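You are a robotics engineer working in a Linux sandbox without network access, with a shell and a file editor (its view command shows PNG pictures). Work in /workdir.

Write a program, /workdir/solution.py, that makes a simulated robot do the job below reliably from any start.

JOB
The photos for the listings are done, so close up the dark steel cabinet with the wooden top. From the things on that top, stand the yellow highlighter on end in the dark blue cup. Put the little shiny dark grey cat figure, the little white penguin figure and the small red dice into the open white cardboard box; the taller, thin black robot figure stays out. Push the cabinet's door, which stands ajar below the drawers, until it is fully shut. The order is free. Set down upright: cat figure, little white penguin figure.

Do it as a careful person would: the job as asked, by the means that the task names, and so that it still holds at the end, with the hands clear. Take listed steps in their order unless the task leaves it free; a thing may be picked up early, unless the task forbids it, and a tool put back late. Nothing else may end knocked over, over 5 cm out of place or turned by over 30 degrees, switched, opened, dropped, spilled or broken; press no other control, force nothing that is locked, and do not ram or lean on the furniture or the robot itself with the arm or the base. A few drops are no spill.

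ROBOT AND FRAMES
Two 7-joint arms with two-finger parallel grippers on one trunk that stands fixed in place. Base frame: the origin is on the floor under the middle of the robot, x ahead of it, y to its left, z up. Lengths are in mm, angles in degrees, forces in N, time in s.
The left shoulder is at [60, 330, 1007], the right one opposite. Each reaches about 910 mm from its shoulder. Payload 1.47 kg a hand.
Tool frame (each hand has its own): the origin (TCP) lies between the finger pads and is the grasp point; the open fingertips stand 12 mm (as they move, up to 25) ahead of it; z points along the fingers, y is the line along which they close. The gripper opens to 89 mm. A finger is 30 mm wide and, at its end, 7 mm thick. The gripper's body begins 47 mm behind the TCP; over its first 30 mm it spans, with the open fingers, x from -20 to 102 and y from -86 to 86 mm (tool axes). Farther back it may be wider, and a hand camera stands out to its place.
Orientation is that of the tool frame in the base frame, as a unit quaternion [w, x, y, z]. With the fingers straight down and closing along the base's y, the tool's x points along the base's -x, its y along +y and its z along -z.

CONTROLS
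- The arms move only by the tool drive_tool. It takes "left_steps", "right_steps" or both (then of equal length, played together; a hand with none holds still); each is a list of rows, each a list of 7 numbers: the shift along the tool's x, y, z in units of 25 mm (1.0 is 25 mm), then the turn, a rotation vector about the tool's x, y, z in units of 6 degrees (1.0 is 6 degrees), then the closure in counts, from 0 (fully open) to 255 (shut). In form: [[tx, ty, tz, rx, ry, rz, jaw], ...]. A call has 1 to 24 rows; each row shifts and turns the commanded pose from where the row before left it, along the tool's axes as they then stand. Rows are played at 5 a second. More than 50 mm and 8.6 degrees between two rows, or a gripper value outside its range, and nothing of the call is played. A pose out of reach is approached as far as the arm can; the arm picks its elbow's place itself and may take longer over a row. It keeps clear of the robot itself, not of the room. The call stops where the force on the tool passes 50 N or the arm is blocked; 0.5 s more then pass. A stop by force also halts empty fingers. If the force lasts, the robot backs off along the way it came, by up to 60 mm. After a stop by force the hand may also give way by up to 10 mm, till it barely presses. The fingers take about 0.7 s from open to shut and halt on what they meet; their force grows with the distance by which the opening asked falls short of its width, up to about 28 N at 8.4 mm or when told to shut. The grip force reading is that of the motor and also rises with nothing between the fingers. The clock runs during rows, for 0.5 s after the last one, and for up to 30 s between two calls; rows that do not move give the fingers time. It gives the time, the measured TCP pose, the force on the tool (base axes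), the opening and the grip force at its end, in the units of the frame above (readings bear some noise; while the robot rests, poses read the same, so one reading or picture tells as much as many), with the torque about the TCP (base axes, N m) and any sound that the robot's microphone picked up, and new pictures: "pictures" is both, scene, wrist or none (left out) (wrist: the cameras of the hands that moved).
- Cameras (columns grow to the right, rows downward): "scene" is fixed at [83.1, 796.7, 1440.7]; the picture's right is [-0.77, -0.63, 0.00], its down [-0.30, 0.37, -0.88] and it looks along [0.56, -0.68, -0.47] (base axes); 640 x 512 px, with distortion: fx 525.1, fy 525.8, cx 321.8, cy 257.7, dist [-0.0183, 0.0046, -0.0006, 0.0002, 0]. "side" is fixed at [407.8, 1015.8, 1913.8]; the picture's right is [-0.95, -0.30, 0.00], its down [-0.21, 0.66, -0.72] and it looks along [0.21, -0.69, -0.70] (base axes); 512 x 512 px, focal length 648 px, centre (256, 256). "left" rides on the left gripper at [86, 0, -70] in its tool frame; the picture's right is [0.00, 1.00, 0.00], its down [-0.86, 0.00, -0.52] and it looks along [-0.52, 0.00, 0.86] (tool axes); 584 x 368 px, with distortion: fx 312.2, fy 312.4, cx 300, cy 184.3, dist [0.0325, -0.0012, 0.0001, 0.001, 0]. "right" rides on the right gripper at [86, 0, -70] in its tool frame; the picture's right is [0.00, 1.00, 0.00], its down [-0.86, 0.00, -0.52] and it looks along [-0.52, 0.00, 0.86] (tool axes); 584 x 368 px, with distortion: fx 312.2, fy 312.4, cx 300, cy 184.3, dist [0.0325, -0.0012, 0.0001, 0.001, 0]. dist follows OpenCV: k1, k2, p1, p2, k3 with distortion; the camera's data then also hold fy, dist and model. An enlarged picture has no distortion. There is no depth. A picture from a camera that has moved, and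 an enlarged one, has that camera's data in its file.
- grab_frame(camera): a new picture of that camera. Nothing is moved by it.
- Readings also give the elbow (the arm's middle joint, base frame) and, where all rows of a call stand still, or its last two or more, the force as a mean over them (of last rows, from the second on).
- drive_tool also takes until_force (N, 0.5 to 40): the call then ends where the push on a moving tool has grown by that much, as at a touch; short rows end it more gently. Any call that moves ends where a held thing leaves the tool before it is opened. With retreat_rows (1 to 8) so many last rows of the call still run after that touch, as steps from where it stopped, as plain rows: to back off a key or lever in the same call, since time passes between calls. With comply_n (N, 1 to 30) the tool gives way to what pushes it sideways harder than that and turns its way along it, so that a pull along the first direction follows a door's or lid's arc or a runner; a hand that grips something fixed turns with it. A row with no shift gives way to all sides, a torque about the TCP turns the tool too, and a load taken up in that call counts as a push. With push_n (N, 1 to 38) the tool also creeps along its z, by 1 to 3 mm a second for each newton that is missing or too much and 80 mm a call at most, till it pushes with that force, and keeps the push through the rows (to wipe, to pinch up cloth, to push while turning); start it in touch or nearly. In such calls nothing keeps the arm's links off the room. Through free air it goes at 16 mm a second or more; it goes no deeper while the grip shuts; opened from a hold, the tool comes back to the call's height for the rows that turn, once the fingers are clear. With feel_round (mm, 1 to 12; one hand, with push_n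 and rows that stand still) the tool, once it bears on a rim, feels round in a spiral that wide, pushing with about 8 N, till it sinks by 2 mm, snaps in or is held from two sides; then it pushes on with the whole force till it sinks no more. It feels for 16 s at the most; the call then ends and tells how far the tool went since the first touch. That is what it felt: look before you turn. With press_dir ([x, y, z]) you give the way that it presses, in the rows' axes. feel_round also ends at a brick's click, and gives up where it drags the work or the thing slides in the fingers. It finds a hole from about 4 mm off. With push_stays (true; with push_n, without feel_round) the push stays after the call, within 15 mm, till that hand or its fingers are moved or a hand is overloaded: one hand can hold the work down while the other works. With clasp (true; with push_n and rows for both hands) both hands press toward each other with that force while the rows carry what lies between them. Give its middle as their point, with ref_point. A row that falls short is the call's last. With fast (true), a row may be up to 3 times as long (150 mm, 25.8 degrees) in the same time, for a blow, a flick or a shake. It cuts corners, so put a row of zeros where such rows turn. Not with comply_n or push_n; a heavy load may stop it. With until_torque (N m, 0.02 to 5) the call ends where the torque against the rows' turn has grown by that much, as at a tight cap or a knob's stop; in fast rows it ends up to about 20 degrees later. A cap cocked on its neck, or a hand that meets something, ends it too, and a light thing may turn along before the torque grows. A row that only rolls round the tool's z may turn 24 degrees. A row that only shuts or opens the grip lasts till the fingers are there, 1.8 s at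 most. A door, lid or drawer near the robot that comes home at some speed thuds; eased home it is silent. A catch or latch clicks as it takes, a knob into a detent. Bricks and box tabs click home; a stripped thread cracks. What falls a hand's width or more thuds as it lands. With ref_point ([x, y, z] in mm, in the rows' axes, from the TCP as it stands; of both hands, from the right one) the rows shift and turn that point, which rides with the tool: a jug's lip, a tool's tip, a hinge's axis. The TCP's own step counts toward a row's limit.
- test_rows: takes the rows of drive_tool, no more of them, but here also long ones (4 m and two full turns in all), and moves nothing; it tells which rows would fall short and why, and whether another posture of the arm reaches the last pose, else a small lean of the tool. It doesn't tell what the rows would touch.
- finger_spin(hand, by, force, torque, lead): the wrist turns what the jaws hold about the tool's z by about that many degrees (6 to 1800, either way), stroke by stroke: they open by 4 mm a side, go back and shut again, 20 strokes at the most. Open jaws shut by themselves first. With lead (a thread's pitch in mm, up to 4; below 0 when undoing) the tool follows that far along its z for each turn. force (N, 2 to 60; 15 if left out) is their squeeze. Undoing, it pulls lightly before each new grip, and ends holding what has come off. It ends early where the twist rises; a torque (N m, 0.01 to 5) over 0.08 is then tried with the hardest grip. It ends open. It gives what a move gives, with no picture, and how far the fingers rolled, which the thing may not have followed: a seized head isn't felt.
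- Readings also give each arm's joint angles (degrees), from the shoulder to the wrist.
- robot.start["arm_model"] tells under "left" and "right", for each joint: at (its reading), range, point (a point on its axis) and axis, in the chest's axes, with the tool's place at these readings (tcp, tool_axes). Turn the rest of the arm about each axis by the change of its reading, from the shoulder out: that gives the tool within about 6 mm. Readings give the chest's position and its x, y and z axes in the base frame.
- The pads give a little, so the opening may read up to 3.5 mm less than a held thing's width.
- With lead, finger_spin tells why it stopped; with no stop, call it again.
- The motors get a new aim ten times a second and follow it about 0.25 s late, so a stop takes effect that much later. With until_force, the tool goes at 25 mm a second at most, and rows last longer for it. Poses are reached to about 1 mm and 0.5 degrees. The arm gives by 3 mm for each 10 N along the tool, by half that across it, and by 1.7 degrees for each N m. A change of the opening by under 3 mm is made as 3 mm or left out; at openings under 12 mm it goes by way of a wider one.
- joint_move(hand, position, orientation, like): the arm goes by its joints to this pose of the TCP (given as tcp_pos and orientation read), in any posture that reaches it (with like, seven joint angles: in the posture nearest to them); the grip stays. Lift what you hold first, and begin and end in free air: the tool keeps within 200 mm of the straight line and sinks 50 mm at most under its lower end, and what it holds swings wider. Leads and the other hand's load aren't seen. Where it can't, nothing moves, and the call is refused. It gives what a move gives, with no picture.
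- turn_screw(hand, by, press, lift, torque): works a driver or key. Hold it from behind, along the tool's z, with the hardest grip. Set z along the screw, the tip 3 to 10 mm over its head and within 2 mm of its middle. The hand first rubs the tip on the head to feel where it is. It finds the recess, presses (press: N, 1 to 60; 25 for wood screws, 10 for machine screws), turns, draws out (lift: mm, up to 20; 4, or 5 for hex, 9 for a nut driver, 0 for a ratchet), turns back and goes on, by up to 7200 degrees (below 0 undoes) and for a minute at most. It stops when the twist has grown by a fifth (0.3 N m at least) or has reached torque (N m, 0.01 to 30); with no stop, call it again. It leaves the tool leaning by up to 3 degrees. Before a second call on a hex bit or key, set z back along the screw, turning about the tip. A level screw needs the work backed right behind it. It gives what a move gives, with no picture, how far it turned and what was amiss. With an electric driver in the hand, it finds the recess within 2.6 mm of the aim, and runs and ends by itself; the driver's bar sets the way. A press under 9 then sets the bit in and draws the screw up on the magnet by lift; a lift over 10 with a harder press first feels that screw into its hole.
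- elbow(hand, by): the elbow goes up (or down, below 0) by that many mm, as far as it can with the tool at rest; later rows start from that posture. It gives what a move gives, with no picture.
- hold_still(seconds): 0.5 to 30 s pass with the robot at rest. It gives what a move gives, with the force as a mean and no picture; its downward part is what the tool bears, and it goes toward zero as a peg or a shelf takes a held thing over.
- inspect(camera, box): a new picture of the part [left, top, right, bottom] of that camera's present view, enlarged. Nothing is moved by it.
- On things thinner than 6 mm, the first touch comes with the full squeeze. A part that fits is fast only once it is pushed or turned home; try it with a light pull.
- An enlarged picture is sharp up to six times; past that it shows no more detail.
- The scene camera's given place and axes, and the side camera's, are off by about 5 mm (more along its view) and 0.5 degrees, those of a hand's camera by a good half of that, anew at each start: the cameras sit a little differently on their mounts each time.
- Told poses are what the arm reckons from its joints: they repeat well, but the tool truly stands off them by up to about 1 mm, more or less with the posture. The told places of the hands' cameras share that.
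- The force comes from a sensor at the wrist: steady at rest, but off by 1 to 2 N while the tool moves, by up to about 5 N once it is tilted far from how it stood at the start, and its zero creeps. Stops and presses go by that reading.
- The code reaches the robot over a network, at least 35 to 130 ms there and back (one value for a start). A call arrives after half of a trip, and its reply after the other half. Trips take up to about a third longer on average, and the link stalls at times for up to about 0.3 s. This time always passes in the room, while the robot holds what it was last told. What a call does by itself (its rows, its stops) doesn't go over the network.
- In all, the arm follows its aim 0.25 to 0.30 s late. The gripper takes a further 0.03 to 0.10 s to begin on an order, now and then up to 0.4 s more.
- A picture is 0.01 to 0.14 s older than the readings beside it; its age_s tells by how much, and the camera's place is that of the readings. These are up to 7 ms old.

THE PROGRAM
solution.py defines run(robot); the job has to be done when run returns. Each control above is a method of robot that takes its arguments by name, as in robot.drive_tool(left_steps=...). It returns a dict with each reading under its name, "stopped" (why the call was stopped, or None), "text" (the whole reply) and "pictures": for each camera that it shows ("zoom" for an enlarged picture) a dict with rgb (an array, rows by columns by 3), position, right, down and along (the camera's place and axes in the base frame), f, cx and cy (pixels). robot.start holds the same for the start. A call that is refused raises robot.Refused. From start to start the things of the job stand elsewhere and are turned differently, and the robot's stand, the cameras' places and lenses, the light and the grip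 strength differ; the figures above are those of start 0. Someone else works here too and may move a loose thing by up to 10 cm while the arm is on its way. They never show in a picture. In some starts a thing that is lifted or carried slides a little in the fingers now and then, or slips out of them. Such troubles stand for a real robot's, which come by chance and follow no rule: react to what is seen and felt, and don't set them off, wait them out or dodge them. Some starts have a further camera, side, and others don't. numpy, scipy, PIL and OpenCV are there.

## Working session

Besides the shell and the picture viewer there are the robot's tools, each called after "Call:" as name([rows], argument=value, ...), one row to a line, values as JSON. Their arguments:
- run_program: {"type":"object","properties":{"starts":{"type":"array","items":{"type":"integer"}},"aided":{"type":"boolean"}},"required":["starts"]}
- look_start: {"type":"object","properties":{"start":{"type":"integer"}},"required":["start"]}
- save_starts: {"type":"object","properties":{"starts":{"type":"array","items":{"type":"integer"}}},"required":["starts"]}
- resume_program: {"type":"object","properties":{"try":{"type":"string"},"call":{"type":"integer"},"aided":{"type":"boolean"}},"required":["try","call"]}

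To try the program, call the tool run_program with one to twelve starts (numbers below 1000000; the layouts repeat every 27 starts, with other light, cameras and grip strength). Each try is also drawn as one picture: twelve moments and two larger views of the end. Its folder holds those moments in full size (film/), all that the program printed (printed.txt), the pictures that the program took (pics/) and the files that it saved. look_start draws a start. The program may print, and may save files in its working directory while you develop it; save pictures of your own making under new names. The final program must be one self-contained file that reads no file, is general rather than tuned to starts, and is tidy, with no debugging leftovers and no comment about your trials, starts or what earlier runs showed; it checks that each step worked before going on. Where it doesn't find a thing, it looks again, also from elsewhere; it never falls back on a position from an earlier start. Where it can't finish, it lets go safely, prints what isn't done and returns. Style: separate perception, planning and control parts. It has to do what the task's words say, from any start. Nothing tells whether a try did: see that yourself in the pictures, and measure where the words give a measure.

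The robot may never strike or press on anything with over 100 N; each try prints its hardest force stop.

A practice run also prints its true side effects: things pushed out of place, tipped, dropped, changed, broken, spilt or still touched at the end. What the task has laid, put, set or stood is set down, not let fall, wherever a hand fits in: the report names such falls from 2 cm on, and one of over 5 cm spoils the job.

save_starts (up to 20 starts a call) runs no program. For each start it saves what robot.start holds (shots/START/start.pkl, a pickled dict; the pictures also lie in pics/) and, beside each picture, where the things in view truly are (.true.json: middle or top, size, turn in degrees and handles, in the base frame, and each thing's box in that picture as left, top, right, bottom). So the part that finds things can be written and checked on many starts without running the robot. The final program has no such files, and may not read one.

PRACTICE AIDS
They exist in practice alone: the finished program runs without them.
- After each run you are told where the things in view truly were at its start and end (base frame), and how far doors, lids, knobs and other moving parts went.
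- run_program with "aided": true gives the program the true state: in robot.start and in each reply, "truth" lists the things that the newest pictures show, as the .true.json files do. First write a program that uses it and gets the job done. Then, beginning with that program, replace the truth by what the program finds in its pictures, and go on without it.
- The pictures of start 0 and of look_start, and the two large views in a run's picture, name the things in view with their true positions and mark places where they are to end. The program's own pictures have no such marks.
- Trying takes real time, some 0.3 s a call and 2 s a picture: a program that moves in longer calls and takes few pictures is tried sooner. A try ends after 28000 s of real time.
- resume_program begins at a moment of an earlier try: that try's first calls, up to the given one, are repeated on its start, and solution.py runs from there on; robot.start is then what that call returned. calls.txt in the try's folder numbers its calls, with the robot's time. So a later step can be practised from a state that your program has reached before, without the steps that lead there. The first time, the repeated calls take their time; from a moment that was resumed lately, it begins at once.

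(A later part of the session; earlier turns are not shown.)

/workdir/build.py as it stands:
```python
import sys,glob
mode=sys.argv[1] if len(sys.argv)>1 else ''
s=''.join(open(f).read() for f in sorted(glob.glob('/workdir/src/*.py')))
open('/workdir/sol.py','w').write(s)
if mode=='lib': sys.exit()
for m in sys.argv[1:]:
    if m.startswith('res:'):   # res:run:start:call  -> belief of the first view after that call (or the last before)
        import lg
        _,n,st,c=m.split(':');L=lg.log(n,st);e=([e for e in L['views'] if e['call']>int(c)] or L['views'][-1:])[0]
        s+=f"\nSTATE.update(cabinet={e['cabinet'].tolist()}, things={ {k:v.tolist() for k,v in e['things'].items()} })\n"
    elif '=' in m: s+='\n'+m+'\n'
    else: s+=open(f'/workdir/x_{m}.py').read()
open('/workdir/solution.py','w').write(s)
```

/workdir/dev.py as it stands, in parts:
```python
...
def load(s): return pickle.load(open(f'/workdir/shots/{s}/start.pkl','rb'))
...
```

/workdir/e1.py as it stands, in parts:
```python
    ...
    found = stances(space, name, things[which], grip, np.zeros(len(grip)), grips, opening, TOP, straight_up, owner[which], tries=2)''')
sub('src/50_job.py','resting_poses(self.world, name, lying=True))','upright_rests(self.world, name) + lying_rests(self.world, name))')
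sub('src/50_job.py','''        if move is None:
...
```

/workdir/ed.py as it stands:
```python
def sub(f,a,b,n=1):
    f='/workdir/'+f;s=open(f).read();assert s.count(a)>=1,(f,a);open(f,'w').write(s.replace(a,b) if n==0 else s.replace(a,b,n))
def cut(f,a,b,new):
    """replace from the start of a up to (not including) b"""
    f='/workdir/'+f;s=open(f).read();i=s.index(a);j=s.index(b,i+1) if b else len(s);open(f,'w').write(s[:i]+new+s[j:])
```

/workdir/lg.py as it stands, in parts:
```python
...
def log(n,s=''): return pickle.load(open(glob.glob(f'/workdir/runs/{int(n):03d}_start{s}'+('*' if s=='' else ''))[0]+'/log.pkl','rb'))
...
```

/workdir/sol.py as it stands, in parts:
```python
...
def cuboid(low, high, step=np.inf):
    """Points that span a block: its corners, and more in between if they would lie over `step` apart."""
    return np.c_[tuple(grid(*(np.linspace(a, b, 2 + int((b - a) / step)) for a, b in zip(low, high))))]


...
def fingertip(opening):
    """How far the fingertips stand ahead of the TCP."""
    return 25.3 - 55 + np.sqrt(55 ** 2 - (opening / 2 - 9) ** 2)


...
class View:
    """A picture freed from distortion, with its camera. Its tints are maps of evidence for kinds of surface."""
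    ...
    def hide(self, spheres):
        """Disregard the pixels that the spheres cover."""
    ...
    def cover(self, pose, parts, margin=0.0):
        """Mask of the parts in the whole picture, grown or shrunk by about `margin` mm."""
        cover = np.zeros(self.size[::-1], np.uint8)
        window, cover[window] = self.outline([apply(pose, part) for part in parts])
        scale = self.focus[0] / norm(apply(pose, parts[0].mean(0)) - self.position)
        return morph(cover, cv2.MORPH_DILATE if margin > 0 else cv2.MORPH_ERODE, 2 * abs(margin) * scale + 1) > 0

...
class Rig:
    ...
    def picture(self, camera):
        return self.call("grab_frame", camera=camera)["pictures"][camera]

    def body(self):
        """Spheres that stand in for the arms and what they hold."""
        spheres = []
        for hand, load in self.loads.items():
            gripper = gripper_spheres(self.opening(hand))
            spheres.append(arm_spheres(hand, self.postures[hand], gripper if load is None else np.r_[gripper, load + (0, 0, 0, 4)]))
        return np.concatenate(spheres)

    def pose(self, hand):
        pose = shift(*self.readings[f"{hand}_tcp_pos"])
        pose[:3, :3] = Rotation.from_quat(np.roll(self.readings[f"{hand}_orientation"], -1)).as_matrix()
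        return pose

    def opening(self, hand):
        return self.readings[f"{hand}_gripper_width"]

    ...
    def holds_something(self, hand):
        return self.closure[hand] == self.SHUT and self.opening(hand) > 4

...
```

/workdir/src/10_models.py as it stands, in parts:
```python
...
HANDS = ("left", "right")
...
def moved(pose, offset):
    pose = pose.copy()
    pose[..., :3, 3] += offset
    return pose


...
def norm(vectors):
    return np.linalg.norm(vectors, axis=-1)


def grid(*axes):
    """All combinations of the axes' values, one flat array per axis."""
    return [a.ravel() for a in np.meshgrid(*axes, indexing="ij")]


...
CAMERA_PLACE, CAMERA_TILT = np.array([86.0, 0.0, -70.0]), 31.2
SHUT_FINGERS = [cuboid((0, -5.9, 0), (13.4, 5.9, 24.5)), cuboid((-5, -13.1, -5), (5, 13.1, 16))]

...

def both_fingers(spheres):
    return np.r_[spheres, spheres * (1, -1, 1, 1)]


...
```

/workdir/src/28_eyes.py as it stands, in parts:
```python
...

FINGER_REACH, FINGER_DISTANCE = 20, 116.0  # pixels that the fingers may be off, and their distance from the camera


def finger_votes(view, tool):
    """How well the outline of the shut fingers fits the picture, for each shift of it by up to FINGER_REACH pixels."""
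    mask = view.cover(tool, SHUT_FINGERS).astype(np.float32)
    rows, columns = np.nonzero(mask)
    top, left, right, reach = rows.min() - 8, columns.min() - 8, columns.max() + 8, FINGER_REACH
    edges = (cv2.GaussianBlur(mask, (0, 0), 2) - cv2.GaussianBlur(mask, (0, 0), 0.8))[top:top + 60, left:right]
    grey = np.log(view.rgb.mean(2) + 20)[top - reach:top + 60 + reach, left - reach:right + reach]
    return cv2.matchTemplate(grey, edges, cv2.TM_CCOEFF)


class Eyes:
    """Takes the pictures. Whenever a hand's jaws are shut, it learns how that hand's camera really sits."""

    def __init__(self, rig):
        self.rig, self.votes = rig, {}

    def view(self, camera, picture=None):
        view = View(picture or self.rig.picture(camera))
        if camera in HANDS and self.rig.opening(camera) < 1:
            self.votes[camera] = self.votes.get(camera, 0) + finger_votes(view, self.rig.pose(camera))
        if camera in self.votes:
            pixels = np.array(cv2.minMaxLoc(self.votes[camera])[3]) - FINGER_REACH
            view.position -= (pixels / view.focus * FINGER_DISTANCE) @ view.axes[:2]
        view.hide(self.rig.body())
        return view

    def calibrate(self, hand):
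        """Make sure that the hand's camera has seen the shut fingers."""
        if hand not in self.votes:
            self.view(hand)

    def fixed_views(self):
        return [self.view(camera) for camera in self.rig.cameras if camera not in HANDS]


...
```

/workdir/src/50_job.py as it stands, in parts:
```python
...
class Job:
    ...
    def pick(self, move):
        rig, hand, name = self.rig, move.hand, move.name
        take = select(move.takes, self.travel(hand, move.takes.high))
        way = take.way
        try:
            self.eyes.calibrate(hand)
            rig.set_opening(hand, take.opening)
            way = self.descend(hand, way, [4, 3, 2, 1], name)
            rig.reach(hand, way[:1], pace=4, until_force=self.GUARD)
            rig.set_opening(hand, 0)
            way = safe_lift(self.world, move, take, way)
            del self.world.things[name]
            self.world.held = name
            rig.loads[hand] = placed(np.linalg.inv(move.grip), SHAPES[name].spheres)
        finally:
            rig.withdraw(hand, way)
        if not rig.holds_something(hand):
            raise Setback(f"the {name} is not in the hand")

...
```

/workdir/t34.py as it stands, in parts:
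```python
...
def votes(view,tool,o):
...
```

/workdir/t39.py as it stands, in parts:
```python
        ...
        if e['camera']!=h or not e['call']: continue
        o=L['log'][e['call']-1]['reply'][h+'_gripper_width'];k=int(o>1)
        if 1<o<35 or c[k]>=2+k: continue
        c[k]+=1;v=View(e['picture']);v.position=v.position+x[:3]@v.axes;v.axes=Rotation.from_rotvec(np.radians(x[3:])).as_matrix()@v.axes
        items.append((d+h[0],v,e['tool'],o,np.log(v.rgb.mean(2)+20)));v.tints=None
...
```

```bash
cd /workdir && cat ed.py t34.py t35.py | head -120; cat src/30_planning.py src/32_paths.py
```

```text
def sub(f,a,b,n=1):
    f='/workdir/'+f;s=open(f).read();assert s.count(a)>=1,(f,a);open(f,'w').write(s.replace(a,b) if n==0 else s.replace(a,b,n))
def cut(f,a,b,new):
    """replace from the start of a up to (not including) b"""
    f='/workdir/'+f;s=open(f).read();i=s.index(a);j=s.index(b,i+1) if b else len(s);open(f,'w').write(s[:i]+new+s[j:])
from lg import *
import sys
DEPTHS=np.arange(-14,15,2.0)
def finger_parts(o):
    tip,half=fingertip(o),o/2
    one=[cuboid((-13.4,half,tip-30),(13.4,half+5.9,tip-0.8)),cuboid((-5,half,tip-30),(5,half+13.1,tip-9.3))]
    return one+[p*(1,-1,1) for p in one]
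def votes(view,tool,o):
    out=[];grey=np.log(view.rgb.mean(2)+20);reach=FINGER_REACH
    for d in DEPTHS:
        mask=view.cover(moved(tool,-d*view.axes[2]),finger_parts(o)).astype(np.float32)
        rows,cols=np.nonzero(mask);top=rows.min()-8
        left,right=reach,view.size[0]-reach
        edges=(cv2.GaussianBlur(mask,(0,0),2)-cv2.GaussianBlur(mask,(0,0),0.8))[top:top+60,left:right]
        out.append(cv2.matchTemplate(grey[top-reach:top+60+reach],edges,cv2.TM_CCOEFF))
    return np.array(out)
def best(V):
    i,v,u=np.unravel_index(V.argmax(),V.shape);return np.array([u-FINGER_REACH,v-FINGER_REACH,DEPTHS[i]])
if __name__=='__main__':
  for d in sorted(glob.glob('runs/'+sys.argv[1]+'_*')):
    L=pickle.load(open(d+'/log.pkl','rb'))
    for h in HANDS:
        S={'start':0,'shut':0,'open':0};each=[]
        for e in L['views']:
            if e['camera']!=h: continue
            r=L['log'][e['call']-1]['reply'] if e['call'] else L['start']
            o=r[h+'_gripper_width']
            if 1<o<35: continue
            V=votes(View(e['picture']),e['tool'],o);k='shut' if o<1 else 'start' if o>85 else 'open';S[k]=S[k]+V
            if k=='open': each.append(int(best(V)[2]))
        print(d[5:],h[0],{k:best(v).astype(int).tolist() for k,v in S.items() if np.ndim(v)},each[:16])
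from t34 import *
def tpose(n,t):
    c=cen(t)
    if n==PEN: return lying_pose(n,c[0],c[1],t['yaw']+180) if c[2]<945 else None
    if n==DICE: return shift(c[0],c[1],c[2]-9.4)@turn('z',t['yaw']) if c[2]<941 else None
    return shift(c[0],c[1],TOP)@turn('z',t['yaw'])
for d in sorted(glob.glob('runs/'+sys.argv[1]+'_*'))[int(sys.argv[2])::2]:
    L=pickle.load(open(d+'/log.pkl','rb'))
    for h in HANDS:
        items=[];S=0;n_v=0
        for e in L['views']:
            if e['camera']!=h or not e['things'] or e['call']>260 or (d.endswith('69') and e['call']>80): continue
            r=L['log'][e['call']-1]['reply'];o=r[h+'_gripper_width'];v=View(e['picture'])
            if 35<o<85: S=S+votes(v,e['tool'],o)
            v.hide(e['body']);w=wd(e);now=tr(r);base=(v.position.copy(),v.axes.copy())
            for n in (DICE,CUP,BOX,PEN):
                if n in now and n in w.things and tpose(n,now[n]) is not None and norm(cen(now[n])-v.position)<380:
                    s=search_for(n,[v],w);p=tpose(n,now[n]);f=s.judge(p)
                    if f.shown>0.5 and f.match>0.4: items.append((v,base,s,p,1/np.sqrt(max(f.score,100))))
        if len(items)<8 or not np.ndim(S): continue
        def cost(x):
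            t=0;R=Rotation.from_rotvec(x[3:]/300).as_matrix()
            for v,(p0,a0),s,p,wt in items:
                v.position=p0+x[:3]@a0;v.axes=R@a0;t-=s.score(p)*wt
            return t+0.3*np.sum(x[3:]**2)
        x=np.zeros(6)
        for size in (3,-1.5): x=minimize(cost,x,method='Nelder-Mead',options=dict(initial_simplex=x+np.r_[np.zeros((1,6)),size*np.eye(6)],xatol=0.2,fatol=np.inf)).x
        b=best(S);print(d[5:],h[0],len(items),'true',x[:3],(np.degrees(x[3:]/300)).round(2),'fingers',-b[:2]/312*(116-b[2]),b[2],flush=True)
# ======================================================================================
# PLANNING
# ======================================================================================

# ---- Kinematics, for whole batches of postures at once.

def link_frames(hand, q):
    """Axes and origin (x, y, z, o) of each link for postures q of shape (n, 7)."""
    x, y, z = (np.tile(axis, (len(q), 1)) for axis in np.eye(3))
    origin, frames = np.tile(SHOULDER[hand], (len(q), 1)), []
    cosines, sines = np.cos(q.T)[..., None], np.sin(q.T)[..., None]
    for (twist, length, offset), c, s in zip(CHAIN, cosines, sines):
        if twist:
            y, z = twist * z, -twist * y
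        origin = origin + length * x + offset * z
        x, y = c * x + s * y, c * y - s * x
        frames.append((x, y, z, origin))
    return np.array(frames).transpose(2, 0, 3, 1)


def tool_poses(frames):
    poses = np.tile(np.eye(4), (len(frames), 1, 1))
    poses[:, :3] = frames[:, 6]
    return moved(poses, FLANGE_TO_TCP * poses[:, :3, 2])


def tool_at(hand, q):
    return tool_poses(link_frames(hand, q[None]))[0]


def arm_centres(hand, frames):
    """Centres (3, n, m) of the links' spheres."""
    owner, spheres = ARMS[hand]
    return np.einsum("nmij,mj->inm", frames[:, owner], np.c_[spheres[:, :3], np.ones(len(owner))]).astype(np.float32)


def arm_spheres(hand, q, gripper):
    """The spheres of an arm in one posture, with those given in its tool's frame."""
    centres = arm_centres(hand, link_frames(hand, q[None]))[:, 0].T
    return np.r_[np.c_[centres, ARMS[hand][1][:, 3]], placed(tool_at(hand, q), gripper)]


def solve_postures(hand, targets, q, rounds=30):
    """Least joint motion from q to the target poses, as the arm's own controller does it.

    Returns the postures and which of them reach their target inside the joint limits.
    """
    q, lever = q.copy(), 250.0
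    todo, reached = np.arange(len(q)), np.zeros(len(q), bool)
    for _ in range(rounds):
        frames = link_frames(hand, q[todo])
        poses = tool_poses(frames)
        twist = Rotation.from_matrix(targets[todo, :3, :3] @ poses[:, :3, :3].transpose(0, 2, 1)).as_rotvec()
        error = np.c_[(targets[todo, :3, 3] - poses[:, :3, 3]) / lever, twist]
        reached[todo] = norm(error) < 5e-4
        keep = ~reached[todo]
        todo, frames, poses, error = todo[keep], frames[keep], poses[keep], error[keep]
        if not len(todo):
            break
        axes, arms = frames[..., 2], (poses[:, None, :3, 3] - frames[..., 3]) / lever
        columns = np.concatenate([np.cross(axes, arms), axes], -1)
        damping = (1e-5 + 0.02 * norm(error) ** 2)[:, None, None] * np.eye(6)
        step = (columns @ np.linalg.solve(columns.transpose(0, 2, 1) @ columns + damping, error[..., None]))[..., 0]
        q[todo] += step / np.maximum(1, np.abs(step).max(1, keepdims=True) / 0.4)
        q[todo, 3] = np.minimum(q[todo, 3], JOINT_HIGH[3] + 0.05)
    return q, reached & within_limits(q)


def within_limits(q):
    return np.all((q > JOINT_LOW) & (q < JOINT_HIGH), -1)


def wrapped(angles):
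    return (angles + np.pi) % (2 * np.pi) - np.pi


def fresh_postures(hand, targets, swivel):
    """Elbow-up postures for the targets, the elbow swung sideways by about `swivel` degrees."""
    wrist = targets[:, :3, 3] - 247 * targets[:, :3, 2] - SHOULDER[hand]
    q = np.tile(np.radians([0, 0, swivel, 70, 0, 50, 0.0]), (len(targets), 1))
    q[:, 0] = np.arctan2(wrist[:, 1], wrist[:, 0]) - 0.8 * np.radians(swivel)
    q[:, 1] = np.radians(15) - np.arctan2(wrist[:, 2] - 100, norm(wrist[:, :2]))
    poses = tool_poses(link_frames(hand, q))
    relative = poses[:, :3, :3].transpose(0, 2, 1) @ targets[:, :3, :3]
    q[:, 6] = np.arctan2(relative[:, 1, 0] - relative[:, 0, 1], relative[:, 0, 0] + relative[:, 1, 1])
    q, _ = solve_postures(hand, targets, q)
    twisted = np.cos(q[:, 2]) < -0.2
    q[twisted, :3] = q[twisted, :3] * (1, -1, 1) + (np.pi, 0, np.pi)
    return solve_postures(hand, targets, wrapped(q), 1)


def wrist_distance(hand, targets):
    """Least distance of the wrist from the shoulder at these tool poses."""
    hub = targets[:, :3, 3] - 247 * targets[:, :3, 2] - SHOULDER[hand]
    along = np.sum(hub * targets[:, :3, 2], 1)
    return np.hypot(along, np.sqrt(np.maximum(norm(hub) ** 2 - along ** 2, 0)) - 76)


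def blend(start, end, fractions):
    """Poses on the straight way from start to end."""
    fractions = np.asarray(fractions)[:, None]
    twist = Rotation.from_matrix(start[:3, :3].T @ end[:3, :3]).as_rotvec()
    poses = shift(*(start[:3, 3] + fractions * (end[:3, 3] - start[:3, 3])).T)
    poses[:, :3, :3] = start[:3, :3] @ Rotation.from_rotvec(fractions * twist).as_matrix()
    return poses


def pose_gap(a, b):
    """Distance and angle (degrees) between two poses."""
    return norm(a[:3, 3] - b[:3, 3]), np.degrees(Rotation.from_matrix(a[:3, :3].T @ b[:3, :3]).magnitude())


# ---- Obstacles: functions that give the distance of points (3, ...) from them.

def in_frame(frame, points):
    """Coordinates of points in an upright frame."""
    (c, s), (ox, oy, oz) = frame[:2, 0].tolist(), frame[:3, 3].tolist()
    x, y = points[0] - ox, points[1] - oy
    return c * x + s * y, c * y - s * x, points[2] - oz


def block(frame, low, high):
    def distance(points):
        return np.sqrt(sum(np.maximum(np.abs(v - (a + b) / 2) - (b - a) / 2, 0) ** 2
                           for v, a, b in zip(in_frame(frame, points), low, high)))
    return distance


def box_walls(frame):
    def distance(points):
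        x, y, z = in_frame(frame, points)
        x, y = np.abs(x) - (BOX_HALF[0] - BOX_WALL / 2), np.abs(y) - (BOX_HALF[1] - BOX_WALL / 2)
        aside = np.hypot(np.maximum(x, 0), np.maximum(y, 0)) - np.minimum(np.maximum(x, y), 0)
        return np.hypot(np.maximum(aside - BOX_WALL / 2, 0), np.maximum(z - BOX_HEIGHT, 0))
    return distance


def cup_wall(frame):
    def distance(points):
        x, y, z = in_frame(frame, points)
        radius = CUP_FOOT_RADIUS + (CUP_RIM_RADIUS - CUP_FOOT_RADIUS) * np.minimum(z / CUP_HEIGHT, 1) - CUP_WALL / 2
        return np.hypot(np.maximum(np.abs(np.hypot(x, y) - radius) - CUP_WALL / 2, 0), np.maximum(z - CUP_HEIGHT, 0))
    return distance


def balls(spheres):
    spheres = spheres.tolist()

    def distance(points):
        nearest = np.inf
        for x, y, z, r in spheres:
            nearest = np.minimum(nearest, np.sqrt((points[0] - x) ** 2 + (points[1] - y) ** 2 + (points[2] - z) ** 2) - r)
        return nearest
    return distance


def door_blocks(cabinet, angle):
    frame = cabinet @ turn("z", -angle)
    return [block(frame, (0, -DOOR_WIDTH, DOOR_BOTTOM), (DOOR_THICKNESS, 0, DOOR_TOP)),
            block(frame, (-40, -600, 310), (0, -570, 480))]


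def carried(poses, spheres):
    """Centres (3, n, m) of spheres that ride with each of the poses."""
    centres = poses[:, :3, :3].astype(np.float32) @ spheres[:, :3].T.astype(np.float32)
    return (centres + poses[:, :3, 3:].astype(np.float32)).transpose(1, 0, 2)


def least_gap(obstacles, centres, radii):
    gap = np.full(centres.shape[1], 1e3)
    for obstacle in obstacles:
        gap = np.minimum(gap, (obstacle(centres) - radii.astype(np.float32)).min(1))
    return gap


def gripper_gap(poses, opening, obstacles, enough=14.0):
    """Clearance of the gripper, exact where it is under `enough`."""
    hull, fine = hull_spheres(opening), gripper_spheres(opening)
    centres, gap = carried(poses, hull), np.full(len(poses), enough)
    for obstacle in obstacles:
        near = np.flatnonzero((least_gap([obstacle], centres, hull[:, 3]) < gap) & (gap > 0))
        for part in np.array_split(near, len(near) // 1000 + 1):
            gap[part] = np.minimum(gap[part], least_gap([obstacle], carried(poses[part], fine), fine[:, 3]))
    return gap


def shortfall(value, wanted, least):
    """Cost that grows from 0 at `wanted` to 1 at `least`, and is infinite beyond it."""
    lack = np.maximum((wanted - value) / (wanted - least), 0)
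    return np.where(lack > 1, np.inf, lack ** 2)


class Space:
    """The room as one arm has to mind it."""

    def __init__(self, world, hand, without=(), door=True):
        self.hand, self.cabinet = hand, world.cabinet
        other = other_hand(hand)
        self.partner = balls(arm_spheres(other, world.postures[other], hull_spheres(FULL_OPENING)) + (0, 0, 0, 20))
        self.stand = [block(np.eye(4), *corners) for corners in STAND]
        self.carcass = block(world.cabinet, *CARCASS)
        self.obstacles = [block(world.cabinet, *corners) for corners in FIXTURES]
        cord = np.concatenate([beads((*a, TOP + 4), (*b, TOP + 4), 7, 25) for a, b in zip(CORD, CORD[1:])])
        self.obstacles.append(balls(placed(world.cabinet, cord)))
        if door:
            self.obstacles += door_blocks(world.cabinet, world.door_angle)
        if CUP not in world.things or BOX not in world.things:
            self.obstacles.append(block(world.cabinet, *UNSEEN_CLUTTER))
        for name, pose in world.things.items():
            if name not in without:
                self.obstacles.append(box_walls(pose) if name == BOX else cup_wall(pose) if name == CUP
                                      else balls(placed(pose, SHAPES[name].spheres)))

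    def arm_gap(self, q):
        """Clearance of the arm from the room, the other arm and itself."""
        frames, (owner, spheres) = link_frames(self.hand, q), ARMS[self.hand]
        centres, radii, hull = arm_centres(self.hand, frames), spheres[:, 3], hull_spheres(60)
        hand = carried(tool_poses(frames), hull)
        free = owner > 0
        gap = least_gap(self.obstacles + self.stand + [self.carcass, self.partner], centres[..., free], radii[free])
        gap = np.minimum(gap, least_gap(self.stand + [self.partner], hand, hull[:, 3]))
        for inner, outer, outer_radii, slack in ((owner < 3, hand, hull[:, 3], 0),
                                                 (owner < 2, centres[..., owner > 3], radii[owner > 3], 5),
                                                 (owner == 4, hand[..., :-3], hull[:-3, 3], 10)):
            apart = np.sqrt(np.sum((centres[..., inner, None] - outer[:, :, None]) ** 2, 0))
            gap = np.minimum(gap, (apart - radii[inner, None] - outer_radii).min((1, 2)) + slack)
        return gap

    def travel_gap(self, q, opening, load=None):
        """Clearance of the whole arm, with what it holds (spheres in the tool's frame)."""
        poses, obstacles = tool_poses(link_frames(self.hand, q)), self.obstacles + [self.carcass]
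        gap = np.minimum(self.arm_gap(q), gripper_gap(poses, opening, obstacles, 30.0))
        if load is not None:
            centres = carried(poses, load)
            gap = np.minimum(gap, least_gap(obstacles + [self.partner], centres, load[:, 3]))
        return gap

    def postures(self, *stages):
        """Postures that follow each row of tool poses through the stages. Returns cost, first and last posture."""
        count = len(stages[0])
        cost, first, last = np.full(count, np.inf), np.zeros((count, 7)), np.zeros((count, 7))
        for swivel in (0, 35, -35, 70, -70):
            todo = np.flatnonzero(cost > 0.3 + abs(swivel) / 100)
            if not len(todo):
                break
            start, ok = fresh_postures(self.hand, stages[0][todo], swivel)
            todo, start = todo[ok], start[ok]
            q, worst = start, np.zeros(len(todo))
            for stage in stages if len(todo) else ():
                q, ok = solve_postures(self.hand, stage[todo], q, 12)
                margin = np.degrees(np.minimum(q - JOINT_LOW, JOINT_HIGH - q)[:, [0, 1, 2, 4, 5, 6]].min(1))
                here = 2 * shortfall(self.arm_gap(q), 35, 10) + shortfall(margin, 20, 3)
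                worst = np.maximum(worst, np.where(ok, here, np.inf))
            worst += abs(swivel) / 200
            better = worst < cost[todo]
            cost[todo[better]], first[todo[better]], last[todo[better]] = worst[better], start[better], q[better]
        return cost, first, last


# ---- Free paths in joint space.

JOINT_SWEEP = np.array([700, 700, 500, 500, 250, 280, 110.0])  # mm that a radian of each joint may move the hand


def between(a, b, step=12.0):
    return np.linspace(a, b, int(norm((b - a) * JOINT_SWEEP) / step) + 2)


def free_path(space, start, goal, opening, load=None):
    """Postures whose straight connections lead from start to goal with room to spare, or None.

    A load is kept low over the top, so that it would not fall far.
    """
    ends = np.array([start, goal])
    end_gaps = space.travel_gap(ends, opening, load)
    end_spots = apply(np.linalg.inv(space.cabinet), tool_poses(link_frames(space.hand, ends))[:, :3, 3])

    def is_free(q, room, headroom):
        from_ends = norm((q[:, None] - ends) * JOINT_SWEEP)
        needed = np.minimum(room, (np.minimum(end_gaps, room) - 1.5 + 0.04 * from_ends).min(1))
        free = space.travel_gap(q, opening, load) > needed
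        if load is not None:
            spots = apply(np.linalg.inv(space.cabinet), tool_poses(link_frames(space.hand, q))[:, :3, 3])
            free &= (spots[:, 0] > min(end_spots[:, 0].min() - 8, 50)) & (spots[:, 2] < end_spots[:, 2].max() + headroom)
        return free

    random = np.random.default_rng(0)
    for room, headroom in ((22, 60), (14, 120), (9, 300)):
        def leg_is_free(a, b):
            q = between(a, b)
            return is_free(q[::6], room, headroom).all() and is_free(q, room, headroom).all()

        if leg_is_free(start, goal):
            return [start, goal]
        stops = np.concatenate([raised_postures(space.hand, start, goal), tucked_postures(space.hand, start, goal),
                                scattered_postures(random, start, goal)])
        stops = stops[is_free(stops, room + 4, headroom)]
        path = shortest_route(np.r_[ends, stops], leg_is_free)
        if path is not None:
            return straightened(path, leg_is_free)
    return None


def raised_postures(hand, start, goal):
    """Stops above and around the straight way of the tool."""
    fractions, dx, dy, dz = grid(np.linspace(0, 1, 5), (-60, 0, 60), (-60, 0, 60), (0, 45, 110))
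    targets = moved(blend(tool_at(hand, start), tool_at(hand, goal), fractions), np.c_[dx, dy, dz])
    q, ok = solve_postures(hand, targets, start + fractions[:, None] * (goal - start))
    return q[ok]


def tucked_postures(hand, start, goal):
    """Stops with the arm partly or wholly folded up over its shoulder."""
    along, folded, swung = grid(np.linspace(0, 1, 9), np.linspace(0, 1, 6), np.radians([-20, 0, 20]))
    q = start + along[:, None] * (goal - start)
    q[:, 1:6] += folded[:, None] * (PARKED[hand] - q)[:, 1:6]
    q[:, 0] += swung
    return q[within_limits(q)]


def scattered_postures(random, start, goal, count=500):
    spread = random.uniform(0.05, 0.7, (count, 1)) * random.normal(size=(count, 7))
    q = start + random.uniform(0, 1, (count, 1)) * (goal - start) + spread
    return q[within_limits(q)]


def shortest_route(stops, leg_is_free, most_checks=250):
    """Shortest way from stop 0 to stop 1; legs are only checked once they lie on it."""
    length = norm((stops[:, None] - stops) * JOINT_SWEEP)
    cost, checked = length + length ** 2 / 150 + 20, set()
    while len(checked) < most_checks:
        _, before = dijkstra(np.where(np.isfinite(cost), cost, 0), indices=0, return_predecessors=True)
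        if before[1] < 0:
            return None
        route = [1]
        while route[0]:
            route.insert(0, before[route[0]])
        for leg in zip(route, route[1:]):
            if leg not in checked:
                checked.add(leg)
                if not leg_is_free(*stops[list(leg)]):
                    cost[leg] = cost[leg[::-1]] = np.inf
                    break
        else:
            return list(stops[route])
    return None


def straightened(path, leg_is_free):
    """The path without the stops that it does not need."""
    kept = [0]
    while kept[-1] < len(path) - 1:
        kept.append(next(i for i in range(len(path) - 1, 0, -1) if i == kept[-1] + 1 or leg_is_free(path[kept[-1]], path[i])))
    return [path[i] for i in kept]
```

```bash
cd /workdir && python3 - <<'E'
from ed import *
sub('t34.py',"""    tip,half=fingertip(o),o/2
    one=[cuboid((-13.4,half,tip-30),(13.4,half+5.9,tip-0.8)),cuboid((-5,half,tip-30),(5,half+13.1,tip-9.3))]""",
"""    tip,half=fingertip(o),o/2+2*(o>1)
    one=[cuboid((-14,half-0.7,tip-30),(14,half+6,tip-0.5)),cuboid((-5,half+2,tip-30),(5,half+13.5,tip-9))]""")
sub('t35.py',"if 35<o<85: S=S+votes(v,e['tool'],o)","if 35<o or o<1: S=S+votes(v,e['tool'],o)")
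E
python3 build.py lib; export OMP_NUM_THREADS=1; (timeout 550 python3 t35.py 017 0 > a0.txt &  timeout 550 python3 t35.py 017 1 > a1.txt; wait); cat a0.txt a1.txt
```

```text
017_start58 l 22 true [-0.9 -0.3  0.3] [-0.   0.2 -0.1] fingers [-1.5 -1.5] -2.0
017_start61 l 34 true [ 0.6 -0.3 -2. ] [0.3 0.2 0.1] fingers [1.5 0.4] -4.0
017_start64 l 16 true [-1.   1.5 -2.7] [0.2 0.1 0. ] fingers [-1.5  1.9] -4.0
017_start64 r 16 true [-0.1 -1.   2.8] [-0.   0.1 -0.2] fingers [-0. -0.] 4.0
017_start68 l 22 true [ 1.1 -1.9  4. ] [ 0.2 -0.1 -0.3] fingers [ 1.1 -1.8] 2.0
017_start59 l 46 true [-1.  -0.  -1.8] [-0.1 -0.1  0.2] fingers [-1.2 -0. ] -4.0
017_start63 l 27 true [-0.7  2.8  3.3] [-0.  -0.2  0.2] fingers [-1.1  2.5] 4.0
017_start66 l 20 true [-1.  -0.4  3.8] [-0.1  0.1  0.5] fingers [-0.7 -0.7] 2.0
017_start66 r 17 true [-1.6 -0.6  1.6] [0.1 0.  0.2] fingers [-0.4 -0. ] 0.0
017_start69 r 15 true [-1.2  1.5 -0.4] [0.  0.1 0.3] fingers [-1.9  0.4] -4.0
```

```bash
cd /workdir && export OMP_NUM_THREADS=1; timeout 550 python3 t34.py 017 | cut -c1-170
```

```text
017_start58 l {'start': [5, 2, 0], 'shut': [4, 4, -2], 'open': [4, 4, -2]} [-4, -2, -4, -2, -2, -2, -2, -2, -2, -2, -2, -2, -2, -2, -2, -2]
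017_start58 r {'start': [-4, -9, 4]} []
017_start59 l {'start': [11, 2, -6], 'shut': [3, 0, -2], 'open': [3, 0, -4]} [-4, -4, -4, -4, -4, -4, -4, -4, -4, -4, -4, -4, -4, -4, -4, -4]
017_start59 r {'start': [0, 8, -6]} []
017_start61 l {'start': [-5, -2, -2], 'shut': [-4, -1, -2], 'open': [-4, -1, -4]} [-4, -4, -4, -4, -4, -4, -4, -4, -4, -2, -2, -2, -4, -4, -4, -4]
017_start61 r {'start': [-9, 0, 6]} []
017_start63 l {'start': [2, -9, 6], 'shut': [3, -6, 2], 'open': [2, -7, 2]} [2, 2, 2, 2, 4, 4, 4, 4, 2, 2, 2, 2, 2, 2, 2, 2]
017_start63 r {'start': [4, 19, 10]} []
017_start64 l {'start': [3, -7, -2], 'shut': [4, -5, -4], 'open': [4, -6, -4]} [-4, -2, -4, -4, -4, -4, -4, -2]
017_start64 r {'start': [-6, 15, 2], 'shut': [0, 2, 2], 'open': [0, -2, 4]} [4, 4, 4, 2, 4, 4, 4, 4]
017_start66 l {'start': [2, -1, 4], 'shut': [2, 2, 2], 'open': [2, 2, 2]} [2, 2, 2, 2, 2, 2, 2, 2, 4, 4]
017_start66 r {'start': [-15, -2, 14], 'shut': [3, 0, 0], 'open': [1, 0, 0]} [-2, -2, 0, 0, 0, 0, 2, 6]
017_start68 l {'start': [-2, 5, 4], 'shut': [-3, 6, 2], 'open': [-3, 5, 2]} [2, 2, 2, 4, 2, 2, 4, 2, 2, 4, 2, 4, 4, 4, 2, 2]
017_start68 r {'start': [-13, -1, 14], 'shut': [2, 7, 0], 'open': [1, 7, 0]} [0, 0, 0, 0]
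017_start69 l {'start': [-7, -5, 2], 'shut': [-7, -2, 2], 'open': [-7, -2, 0]} [0, 0, 0, 0, 0, 0, 0, 0, 0, 0, 0, 0, 0, 4, 2, -10]
017_start69 r {'start': [-5, -4, 8], 'shut': [5, -2, -2], 'open': [5, -2, -2]} [-4, -4, -4, -4, -4, -4, -4, -2, -2, -4, -2, -2, -4, -2, -2, -2]
```

```bash
cd /workdir && python3 - <<'E'
from ed import *
sub('src/10_models.py',"SHUT_FINGERS = [cuboid((0, -5.9, 0), (13.4, 5.9, 24.5)), cuboid((-5, -13.1, -5), (5, 13.1, 16))]",
"SHUT_FINGERS = [cuboid((-14.2, -6.1, -5), (14.2, 6.1, 24.1)), cuboid((-5, -13.7, -5), (5, 13.7, 15.5))]")
cut('src/28_eyes.py',"FINGER_REACH, FINGER_DISTANCE","class Eyes",'''FINGER_REACH, FINGER_DISTANCE = 20, 116.0  # pixels that the fingers may be off, and their distance from the camera
CAMERA_ADVANCES = np.arange(-8, 9.0)       # how far a hand's camera may sit ahead of its told place


def finger_votes(view, tool):
    """How well the shut fingers' outline fits the picture, for each advance of the camera and each shift in pixels."""
    grey, reach, votes = np.log(view.rgb.mean(2) + 20), FINGER_REACH, []
    for advance in CAMERA_ADVANCES:
        mask = view.cover(moved(tool, -advance * view.axes[2]), SHUT_FINGERS).astype(np.float32)
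        rows, columns = np.nonzero(mask)
        top, left, right = rows.min() - 8, columns.min() - 8, columns.max() + 8
        edges = (cv2.GaussianBlur(mask, (0, 0), 2) - cv2.GaussianBlur(mask, (0, 0), 0.8))[top:top + 60, left:right]
        votes.append(cv2.matchTemplate(grey[top - reach:top + 60 + reach, left - reach:right + reach], edges, cv2.TM_CCOEFF))
    return np.array(votes)


def camera_offset(votes, focus):
    """How far the camera sits off its told place, in its own axes."""
    step, row, column = np.unravel_index(votes.argmax(), votes.shape)
    advance = CAMERA_ADVANCES[step]
    return np.append((FINGER_REACH - np.array([column, row])) / focus * (FINGER_DISTANCE - advance), advance)


''')
cut('src/28_eyes.py',"            pixels = np.array(cv2.minMaxLoc","        view.hide(self","            view.position += camera_offset(self.votes[camera], view.focus) @ view.axes\n")
E
python3 build.py lib
cat > t41.py <<'E'
from lg import *
import sys,time
for d in sorted(glob.glob('runs/'+sys.argv[1]+'_*')):
    L=pickle.load(open(d+'/log.pkl','rb'))
    for h in HANDS:
        S=0;out=[]
        for e in L['views']:
            if e['camera']!=h or not e['call']: continue
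            if L['log'][e['call']-1]['reply'][h+'_gripper_width']>1: continue
            v=View(e['picture']);t=time.process_time();S=S+finger_votes(v,e['tool']);t=time.process_time()-t;out.append(camera_offset(S,v.focus).round(1))
        if out: print(d[5:],h[0],len(out),*[out[i] for i in sorted({0,min(1,len(out)-1),min(2,len(out)-1),len(out)-1})],f'{t:.2f}')
E
OMP_NUM_THREADS=1 python3 t41.py 017;OMP_NUM_THREADS=1 python3 t41.py 016
```

```text
017_start58 l 16 [-1.6 -1.9 -5. ] [-1.6 -1.9 -5. ] [-1.5 -1.9 -4. ] [-1.5 -1.9 -4. ] 0.04
017_start59 l 22 [-1.6 -0.4 -5. ] [-1.2 -0.4 -4. ] [-1.2 -0.4 -4. ] [-1.2 -0.4 -4. ] 0.04
017_start61 l 23 [ 1.2 -0.4 -5. ] [ 1.2 -0.4 -5. ] [ 1.2 -0.4 -5. ] [ 1.6  0.  -5. ] 0.04
017_start63 l 16 [-1.5  2.2  1. ] [-1.1  1.9 -1. ] [-1.1  1.8  1. ] [-1.1  1.9  0. ] 0.04
017_start64 l 13 [-1.6  1.6 -6. ] [-1.6  1.5 -5. ] [-1.6  1.5 -5. ] [-1.6  1.5 -5. ] 0.04
017_start64 r 4 [ 0.  -0.7  1. ] [-0.4 -0.7  1. ] [-0.4 -0.7  2. ] [ 0.  -1.1  0. ] 0.04
017_start66 l 16 [-0.7 -1.1  1. ] [-0.7 -1.1  1. ] [-0.7 -1.1  1. ] [-0.7 -1.1  1. ] 0.04
017_start66 r 4 [ 0.  -1.1 -1. ] [-1.1 -0.4 -2. ] [-0.8 -0.4 -2. ] [-1.1 -0.8 -3. ] 0.04
017_start68 l 18 [ 1.1 -1.8  2. ] [ 1.9 -3.   0. ] [ 1.5 -3.   0. ] [ 1.1 -2.6  0. ] 0.04
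017_start68 r 1 [-0.8 -3.  -2. ] 0.04
017_start69 l 46 [ 2.7 -0.4 -3. ] [3.3 1.1 1. ] [3.3 1.1 2. ] [2.6 0.4 0. ] 0.04
017_start69 r 7 [-1.5  0.4 -3. ] [-1.6  0.  -5. ] [-1.9  0.  -5. ] [-1.9  0.4 -4. ] 0.04
016_start27 l 16 [-2.1  1.1  6. ] [1.1 0.7 4. ] [1.1 1.1 5. ] [1.1 1.1 5. ] 0.04
016_start33 l 13 [ 1.9 -0.7 -1. ] [ 1.5 -0.7 -1. ] [ 1.5 -0.7 -1. ] [ 1.5 -1.1 -2. ] 0.04
016_start33 r 4 [-1.8  7.2  3. ] [ 3.1 -0.4 -4. ] [ 3.1 -0.4 -4. ] [ 3.1 -0.4 -4. ] 0.04
016_start40 l 18 [-1.2 -0.8 -4. ] [-2.  -1.6 -8. ] [-1.9 -1.2 -5. ] [-1.9 -0.8 -5. ] 0.04
016_start40 r 1 [ 1.5 -2.6 -2. ] 0.04
016_start44 l 30 [-0.4 -2.3 -4. ] [-0.8 -2.3 -4. ] [-1.2 -2.3 -4. ] [-0.8 -2.3 -4. ] 0.04
016_start48 l 16 [ 0.4 -1.9 -5. ] [ 0.4 -2.4 -7. ] [ 0.8 -1.9 -3. ] [ 0.8 -2.3 -6. ] 0.04
016_start48 r 1 [ 0.  -1.6 -7. ] 0.04
016_start51 l 16 [-1.5 -0.4  2. ] [-2.9 -0.4  2. ] [-1.9 -1.1  0. ] [-1.8 -1.1  1. ] 0.04
```

```bash
cd /workdir && python3 - <<'E'
from ed import *
sub('src/10_models.py',"SHUT_FINGERS = [cuboid((-14.2, -6.1, -5), (14.2, 6.1, 24.1)), cuboid((-5, -13.7, -5), (5, 13.7, 15.5))]\n","")
sub('src/10_models.py',"def both_fingers(",'''def finger_looks(opening):
    """Convex parts that make up the fingers' outline: pads and backs."""
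    tip, half = fingertip(opening), opening / 2 + 1.6 * (opening > 1)
    finger = [cuboid((-13.9, half - 0.5, tip - 30), (13.9, half + 5.95, tip - 0.5)),
              cuboid((-5, half + 2, tip - 30), (5, half + 13.35, tip - 9))]
    return finger + [part * (1, -1, 1) for part in finger]


def both_fingers(''')
cut('src/28_eyes.py',"FINGER_REACH, FINGER_DISTANCE","    def calibrate",'''FINGER_REACH, FINGER_DISTANCE = 20, 116.0  # pixels that the fingers may be off, and their distance from the camera
CAMERA_ADVANCES = np.arange(-8, 9.0)       # how far a hand's camera may sit ahead of its told place


def finger_votes(view, tool, opening):
    """How well the fingers' outline fits the picture, for each advance of the camera and each shift in pixels."""
    grey, reach, votes = np.log(view.rgb.mean(2) + 20), FINGER_REACH, []
    for advance in CAMERA_ADVANCES:
        mask = view.cover(moved(tool, -advance * view.axes[2]), finger_looks(opening)).astype(np.float32)
        rows, columns = np.nonzero(mask)
        top, left, right = rows.min() - 8, columns.min() - 8, columns.max() + 8
        edges = (cv2.GaussianBlur(mask, (0, 0), 2) - cv2.GaussianBlur(mask, (0, 0), 0.8))[top:top + 60, left:right]
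        votes.append(cv2.matchTemplate(grey[top - reach:top + 60 + reach, left - reach:right + reach], edges, cv2.TM_CCOEFF))
    return np.array(votes)


def camera_offset(votes, focus):
    """How far the camera sits off its told place, in its own axes. Small offsets are the more likely."""
    advance, row, column = grid(CAMERA_ADVANCES, *2 * [np.arange(FINGER_REACH, -FINGER_REACH - 1, -1)])
    offsets = np.c_[np.c_[column, row] / focus * (FINGER_DISTANCE - advance[:, None]), advance]
    return offsets[np.argmax(votes.ravel() * np.exp(-norm(offsets / (13, 13, 26)) ** 2))]


class Eyes:
    """Takes the pictures. From the empty fingers in them, it learns how each hand's camera really sits."""

    def __init__(self, rig):
        self.rig, self.votes = rig, {}

    def view(self, camera, picture=None):
        rig, view = self.rig, View(picture or self.rig.picture(camera))
        if camera in HANDS and rig.opening(camera) < 70 and not rig.holds_something(camera):
            self.votes[camera] = self.votes.get(camera, 0) + finger_votes(view, rig.pose(camera), rig.opening(camera))
        if camera in self.votes:
            view.position += camera_offset(self.votes[camera], view.focus) @ view.axes
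        view.hide(rig.body())
        return view

''')
cut('src/28_eyes.py',"    def calibrate","    def fixed_views","")
sub('src/50_job.py',"            self.eyes.calibrate(hand)\n","")
sub('t41.py',"if L['log'][e['call']-1]['reply'][h+'_gripper_width']>1: continue","o=L['log'][e['call']-1]['reply'][h+'_gripper_width']\n            if 1<o<35 or o>70: continue\n            if len(out)==0 and o<1 and len(sys.argv)>2: continue")
sub('t41.py',"finger_votes(v,e['tool'])","finger_votes(v,e['tool'],o)")
E
python3 build.py lib
OMP_NUM_THREADS=1 python3 t41.py 017;OMP_NUM_THREADS=1 python3 t41.py 016; echo; OMP_NUM_THREADS=1 python3 t41.py 017 open; OMP_NUM_THREADS=1 python3 t41.py 016 open
```

```text
017_start58 l 32 [-1.5 -1.1 -1. ] [-1.5 -1.1  0. ] [-1.5 -1.1  0. ] [-1.5 -1.1 -1. ] 0.04
017_start59 l 42 [-1.5  0.  -2. ] [-1.1  0.4 -1. ] [-1.1  0.4 -1. ] [-1.1  0.4 -1. ] 0.04
017_start61 l 47 [ 1.1  0.4 -2. ] [ 1.1  0.4 -2. ] [ 1.1  0.4 -1. ] [ 1.5  0.8 -2. ] 0.04
017_start63 l 32 [-1.5  2.6  2. ] [-1.1  2.2  1. ] [-1.1  2.2  3. ] [-1.1  2.9  4. ] 0.04
017_start64 l 21 [-1.5  1.9 -4. ] [-1.5  2.2 -1. ] [-1.5  1.9 -3. ] [-1.5  2.3 -2. ] 0.05
017_start64 r 12 [ 0.  -0.4  4. ] [0. 0. 5.] [0. 0. 5.] [0.  0.4 5. ] 0.04
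017_start66 l 26 [-0.7 -0.4  3. ] [-0.7 -0.4  3. ] [-0.4 -0.4  3. ] [-0.7 -0.4  4. ] 0.04
017_start66 r 12 [ 0.  -0.7  1. ] [ 0.  -0.7  1. ] [ 0.  -0.7  1. ] [-0.4  0.4  2. ] 0.04
017_start68 l 34 [ 1.1 -1.4  4. ] [ 1.8 -1.8  4. ] [ 1.4 -2.2  3. ] [ 1.1 -1.4  4. ] 0.04
017_start68 r 5 [-0.7 -2.2  2. ] [-0.7 -2.2  2. ] [-0.7 -2.2  2. ] [-0.4 -2.6  2. ] 0.05
017_start69 l 63 [2.6 0.4 0. ] [3.3 1.1 2. ] [3.3 1.1 2. ] [2.6 0.7 2. ] 0.04
017_start69 r 41 [-1.5  1.1  0. ] [-1.5  0.8 -2. ] [-1.9  0.7 -1. ] [-1.9  1.1 -1. ] 0.06
016_start27 l 32 [-0.4 -1.1 -3. ] [1.  1.4 7. ] [1.  1.4 7. ] [1.  1.7 7. ] 0.05
016_start33 l 21 [ 1.8 -0.4  1. ] [ 1.5 -0.4  1. ] [ 1.5 -0.4  1. ] [1.4 0.  3. ] 0.04
016_start33 r 14 [0.  7.4 1. ] [5.1 7.3 2. ] [ 0.7  7.1 -1. ] [2.9 0.7 2. ] 0.04
016_start40 l 34 [-1.1 -0.8 -3. ] [-1.9 -0.8 -3. ] [-1.9 -0.4 -1. ] [-1.5  0.  -1. ] 0.04
016_start40 r 5 [ 1.5 -2.2  0. ] [ 1.1 -2.2  1. ] [ 1.1 -2.2  1. ] [ 1.1 -2.2  1. ] 0.05
016_start44 l 48 [-0.4 -1.5  0. ] [-0.7 -1.5  0. ] [-1.1 -1.5  0. ] [-0.7 -1.5 -1. ] 0.04
016_start48 l 32 [ 0.4 -1.5 -2. ] [ 0.4 -1.5 -2. ] [ 0.7 -1.1  0. ] [ 0.4 -1.5 -2. ] 0.04
016_start48 r 5 [-0.4 -0.4 -2. ] [-0.4 -0.4 -2. ] [-0.4 -0.4 -2. ] [-0.4 -0.4 -2. ] 0.05
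016_start51 l 32 [-1.4  0.   4. ] [-1.4  0.   4. ] [-1.8 -0.4  3. ] [-1.8 -0.4  4. ] 0.04

017_start58 l 29 [-1.1 -0.8 -2. ] [-1.1 -0.8 -2. ] [-1.1 -0.8 -2. ] [-1.5 -1.1 -1. ] 0.04
017_start59 l 39 [-1.1  0.4 -1. ] [-1.1  0.4 -2. ] [-1.1  0.8 -2. ] [-1.1  0.4 -2. ] 0.04
017_start61 l 44 [ 1.1  0.7 -1. ] [ 1.1  0.8 -2. ] [ 1.5  0.8 -2. ] [ 1.5  0.8 -2. ] 0.04
017_start63 l 29 [-1.1  2.9  4. ] [-1.1  3.2  4. ] [-1.1  2.9  4. ] [-1.1  2.9  4. ] 0.04
017_start64 l 18 [-1.1  2.6 -2. ] [-1.1  2.6 -1. ] [-1.5  2.6 -2. ] [-1.5  2.3 -2. ] 0.04
017_start64 r 11 [0.4 0.4 5. ] [0.  0.4 5. ] [0.  0.4 5. ] [0.  1.1 4. ] 0.04
017_start66 l 23 [-0.7 -0.4  4. ] [-0.7 -0.4  4. ] [-1.1 -0.7  4. ] [-0.7 -0.4  4. ] 0.04
017_start66 r 11 [ 0.  -0.7  0. ] [ 0.  -0.7  0. ] [ 0.  -0.4  1. ] [-0.4  0.4  2. ] 0.04
017_start68 l 31 [ 1.1 -1.4  4. ] [ 1.1 -1.4  4. ] [ 1.1 -1.4  4. ] [ 1.1 -1.4  4. ] 0.04
017_start68 r 4 [-0.7 -2.2  2. ] [-0.7 -2.2  2. ] [-0.4 -2.6  2. ] [-0.4 -2.6  2. ] 0.05
017_start69 l 57 [2.2 1.1 3. ] [2.2 1.1 1. ] [2.2 1.1 1. ] [2.6 0.7 2. ] 0.04
017_start69 r 40 [-1.5  0.8 -2. ] [-1.9  0.7 -1. ] [-1.5  0.8 -2. ] [-1.9  1.1 -1. ] 0.06
016_start27 l 29 [1.8 1.4 6. ] [1.  1.7 7. ] [1.  1.7 7. ] [1.  1.7 7. ] 0.05
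016_start33 l 18 [1.5 0.4 2. ] [1.5 0.4 2. ] [1.5 0.  2. ] [1.4 0.  3. ] 0.04
016_start33 r 13 [3.5 5.9 8. ] [2.8 6.9 8. ] [3.1 6.2 8. ] [2.9 0.7 2. ] 0.04
016_start40 l 31 [-1.9  0.  -2. ] [-1.9  0.  -1. ] [-1.9  0.  -2. ] [-1.5  0.  -1. ] 0.04
016_start40 r 4 [ 0.7 -2.2  1. ] [ 1.1 -2.2  1. ] [ 1.1 -2.2  1. ] [ 1.1 -2.2  1. ] 0.06
016_start44 l 45 [-1.8  7.4  1. ] [-0.7 -1.1  6. ] [-1.1 -1.1  4. ] [-0.7 -1.5 -1. ] 0.04
016_start48 l 29 [ 0.4 -1.5 -3. ] [ 0.4 -1.5 -3. ] [ 0.4 -1.5 -3. ] [ 0.4 -1.5 -2. ] 0.04
016_start48 r 4 [-0.4 -0.4 -2. ] [-0.4 -0.4 -1. ] [-0.4 -0.4 -1. ] [-0.4 -0.4 -2. ] 0.05
016_start51 l 29 [-1.8  0.   5. ] [-1.8  0.   4. ] [-1.8  0.   4. ] [-1.8 -0.4  4. ] 0.04
```

```bash
cd /workdir && cat > t42.py <<'E'
from lg import *
L=log('016','33');ims=[]
for e in L['views']:
    if e['camera']!='right' or not e['call']: continue
    o=L['log'][e['call']-1]['reply']['right_gripper_width']
    if 1<o<35 or o>70: continue
    v=View(e['picture']);V=finger_votes(v,e['tool'],o);off=camera_offset(V,v.focus);print(o,off.round(1),V.max().round(1),e['tag'])
    im=v.rgb.astype(np.uint8).copy()
    m=v.cover(e['tool'],finger_looks(o)).astype(np.uint8)
    cv2.drawContours(im,cv2.findContours(m,cv2.RETR_LIST,cv2.CHAIN_APPROX_NONE)[0],-1,(255,0,0),1)
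    ims.append(im[120:,130:470])
ims=ims[:6]
cv2.imwrite('v.png',np.vstack([np.hstack(ims[:3]),np.hstack(ims[3:6])])[...,::-1])
E
OMP_NUM_THREADS=1 python3 t42.py
```

```text
0.0 [0.  7.4 1. ] 21.6 pick
42.8 [3.5 5.9 8. ] 29.1 pick
42.5 [2.8 6.9 8. ] 32.8 pick
42.5 [ 6.2  7.4 -5. ] 32.2 pick
42.5 [4.2 1.7 8. ] 30.9 pick
42.5 [3.9 1.8 5. ] 40.0 pick
42.5 [4.1 1.1 1. ] 69.5 pick
0.0 [ 3.   0.4 -1. ] 108.3 look_into_cup
45.9 [2.2 0.7 0. ] 87.7 pick
45.9 [2.2 0.  0. ] 71.1 pick
45.9 [2.2 0.4 0. ] 58.2 pick
45.9 [1.8 0.7 1. ] 50.5 pick
0.0 [3. 0. 0.] 40.6 look_into_box
0.0 [ 3.7  0.  -1. ] 44.1 look_into_box
```

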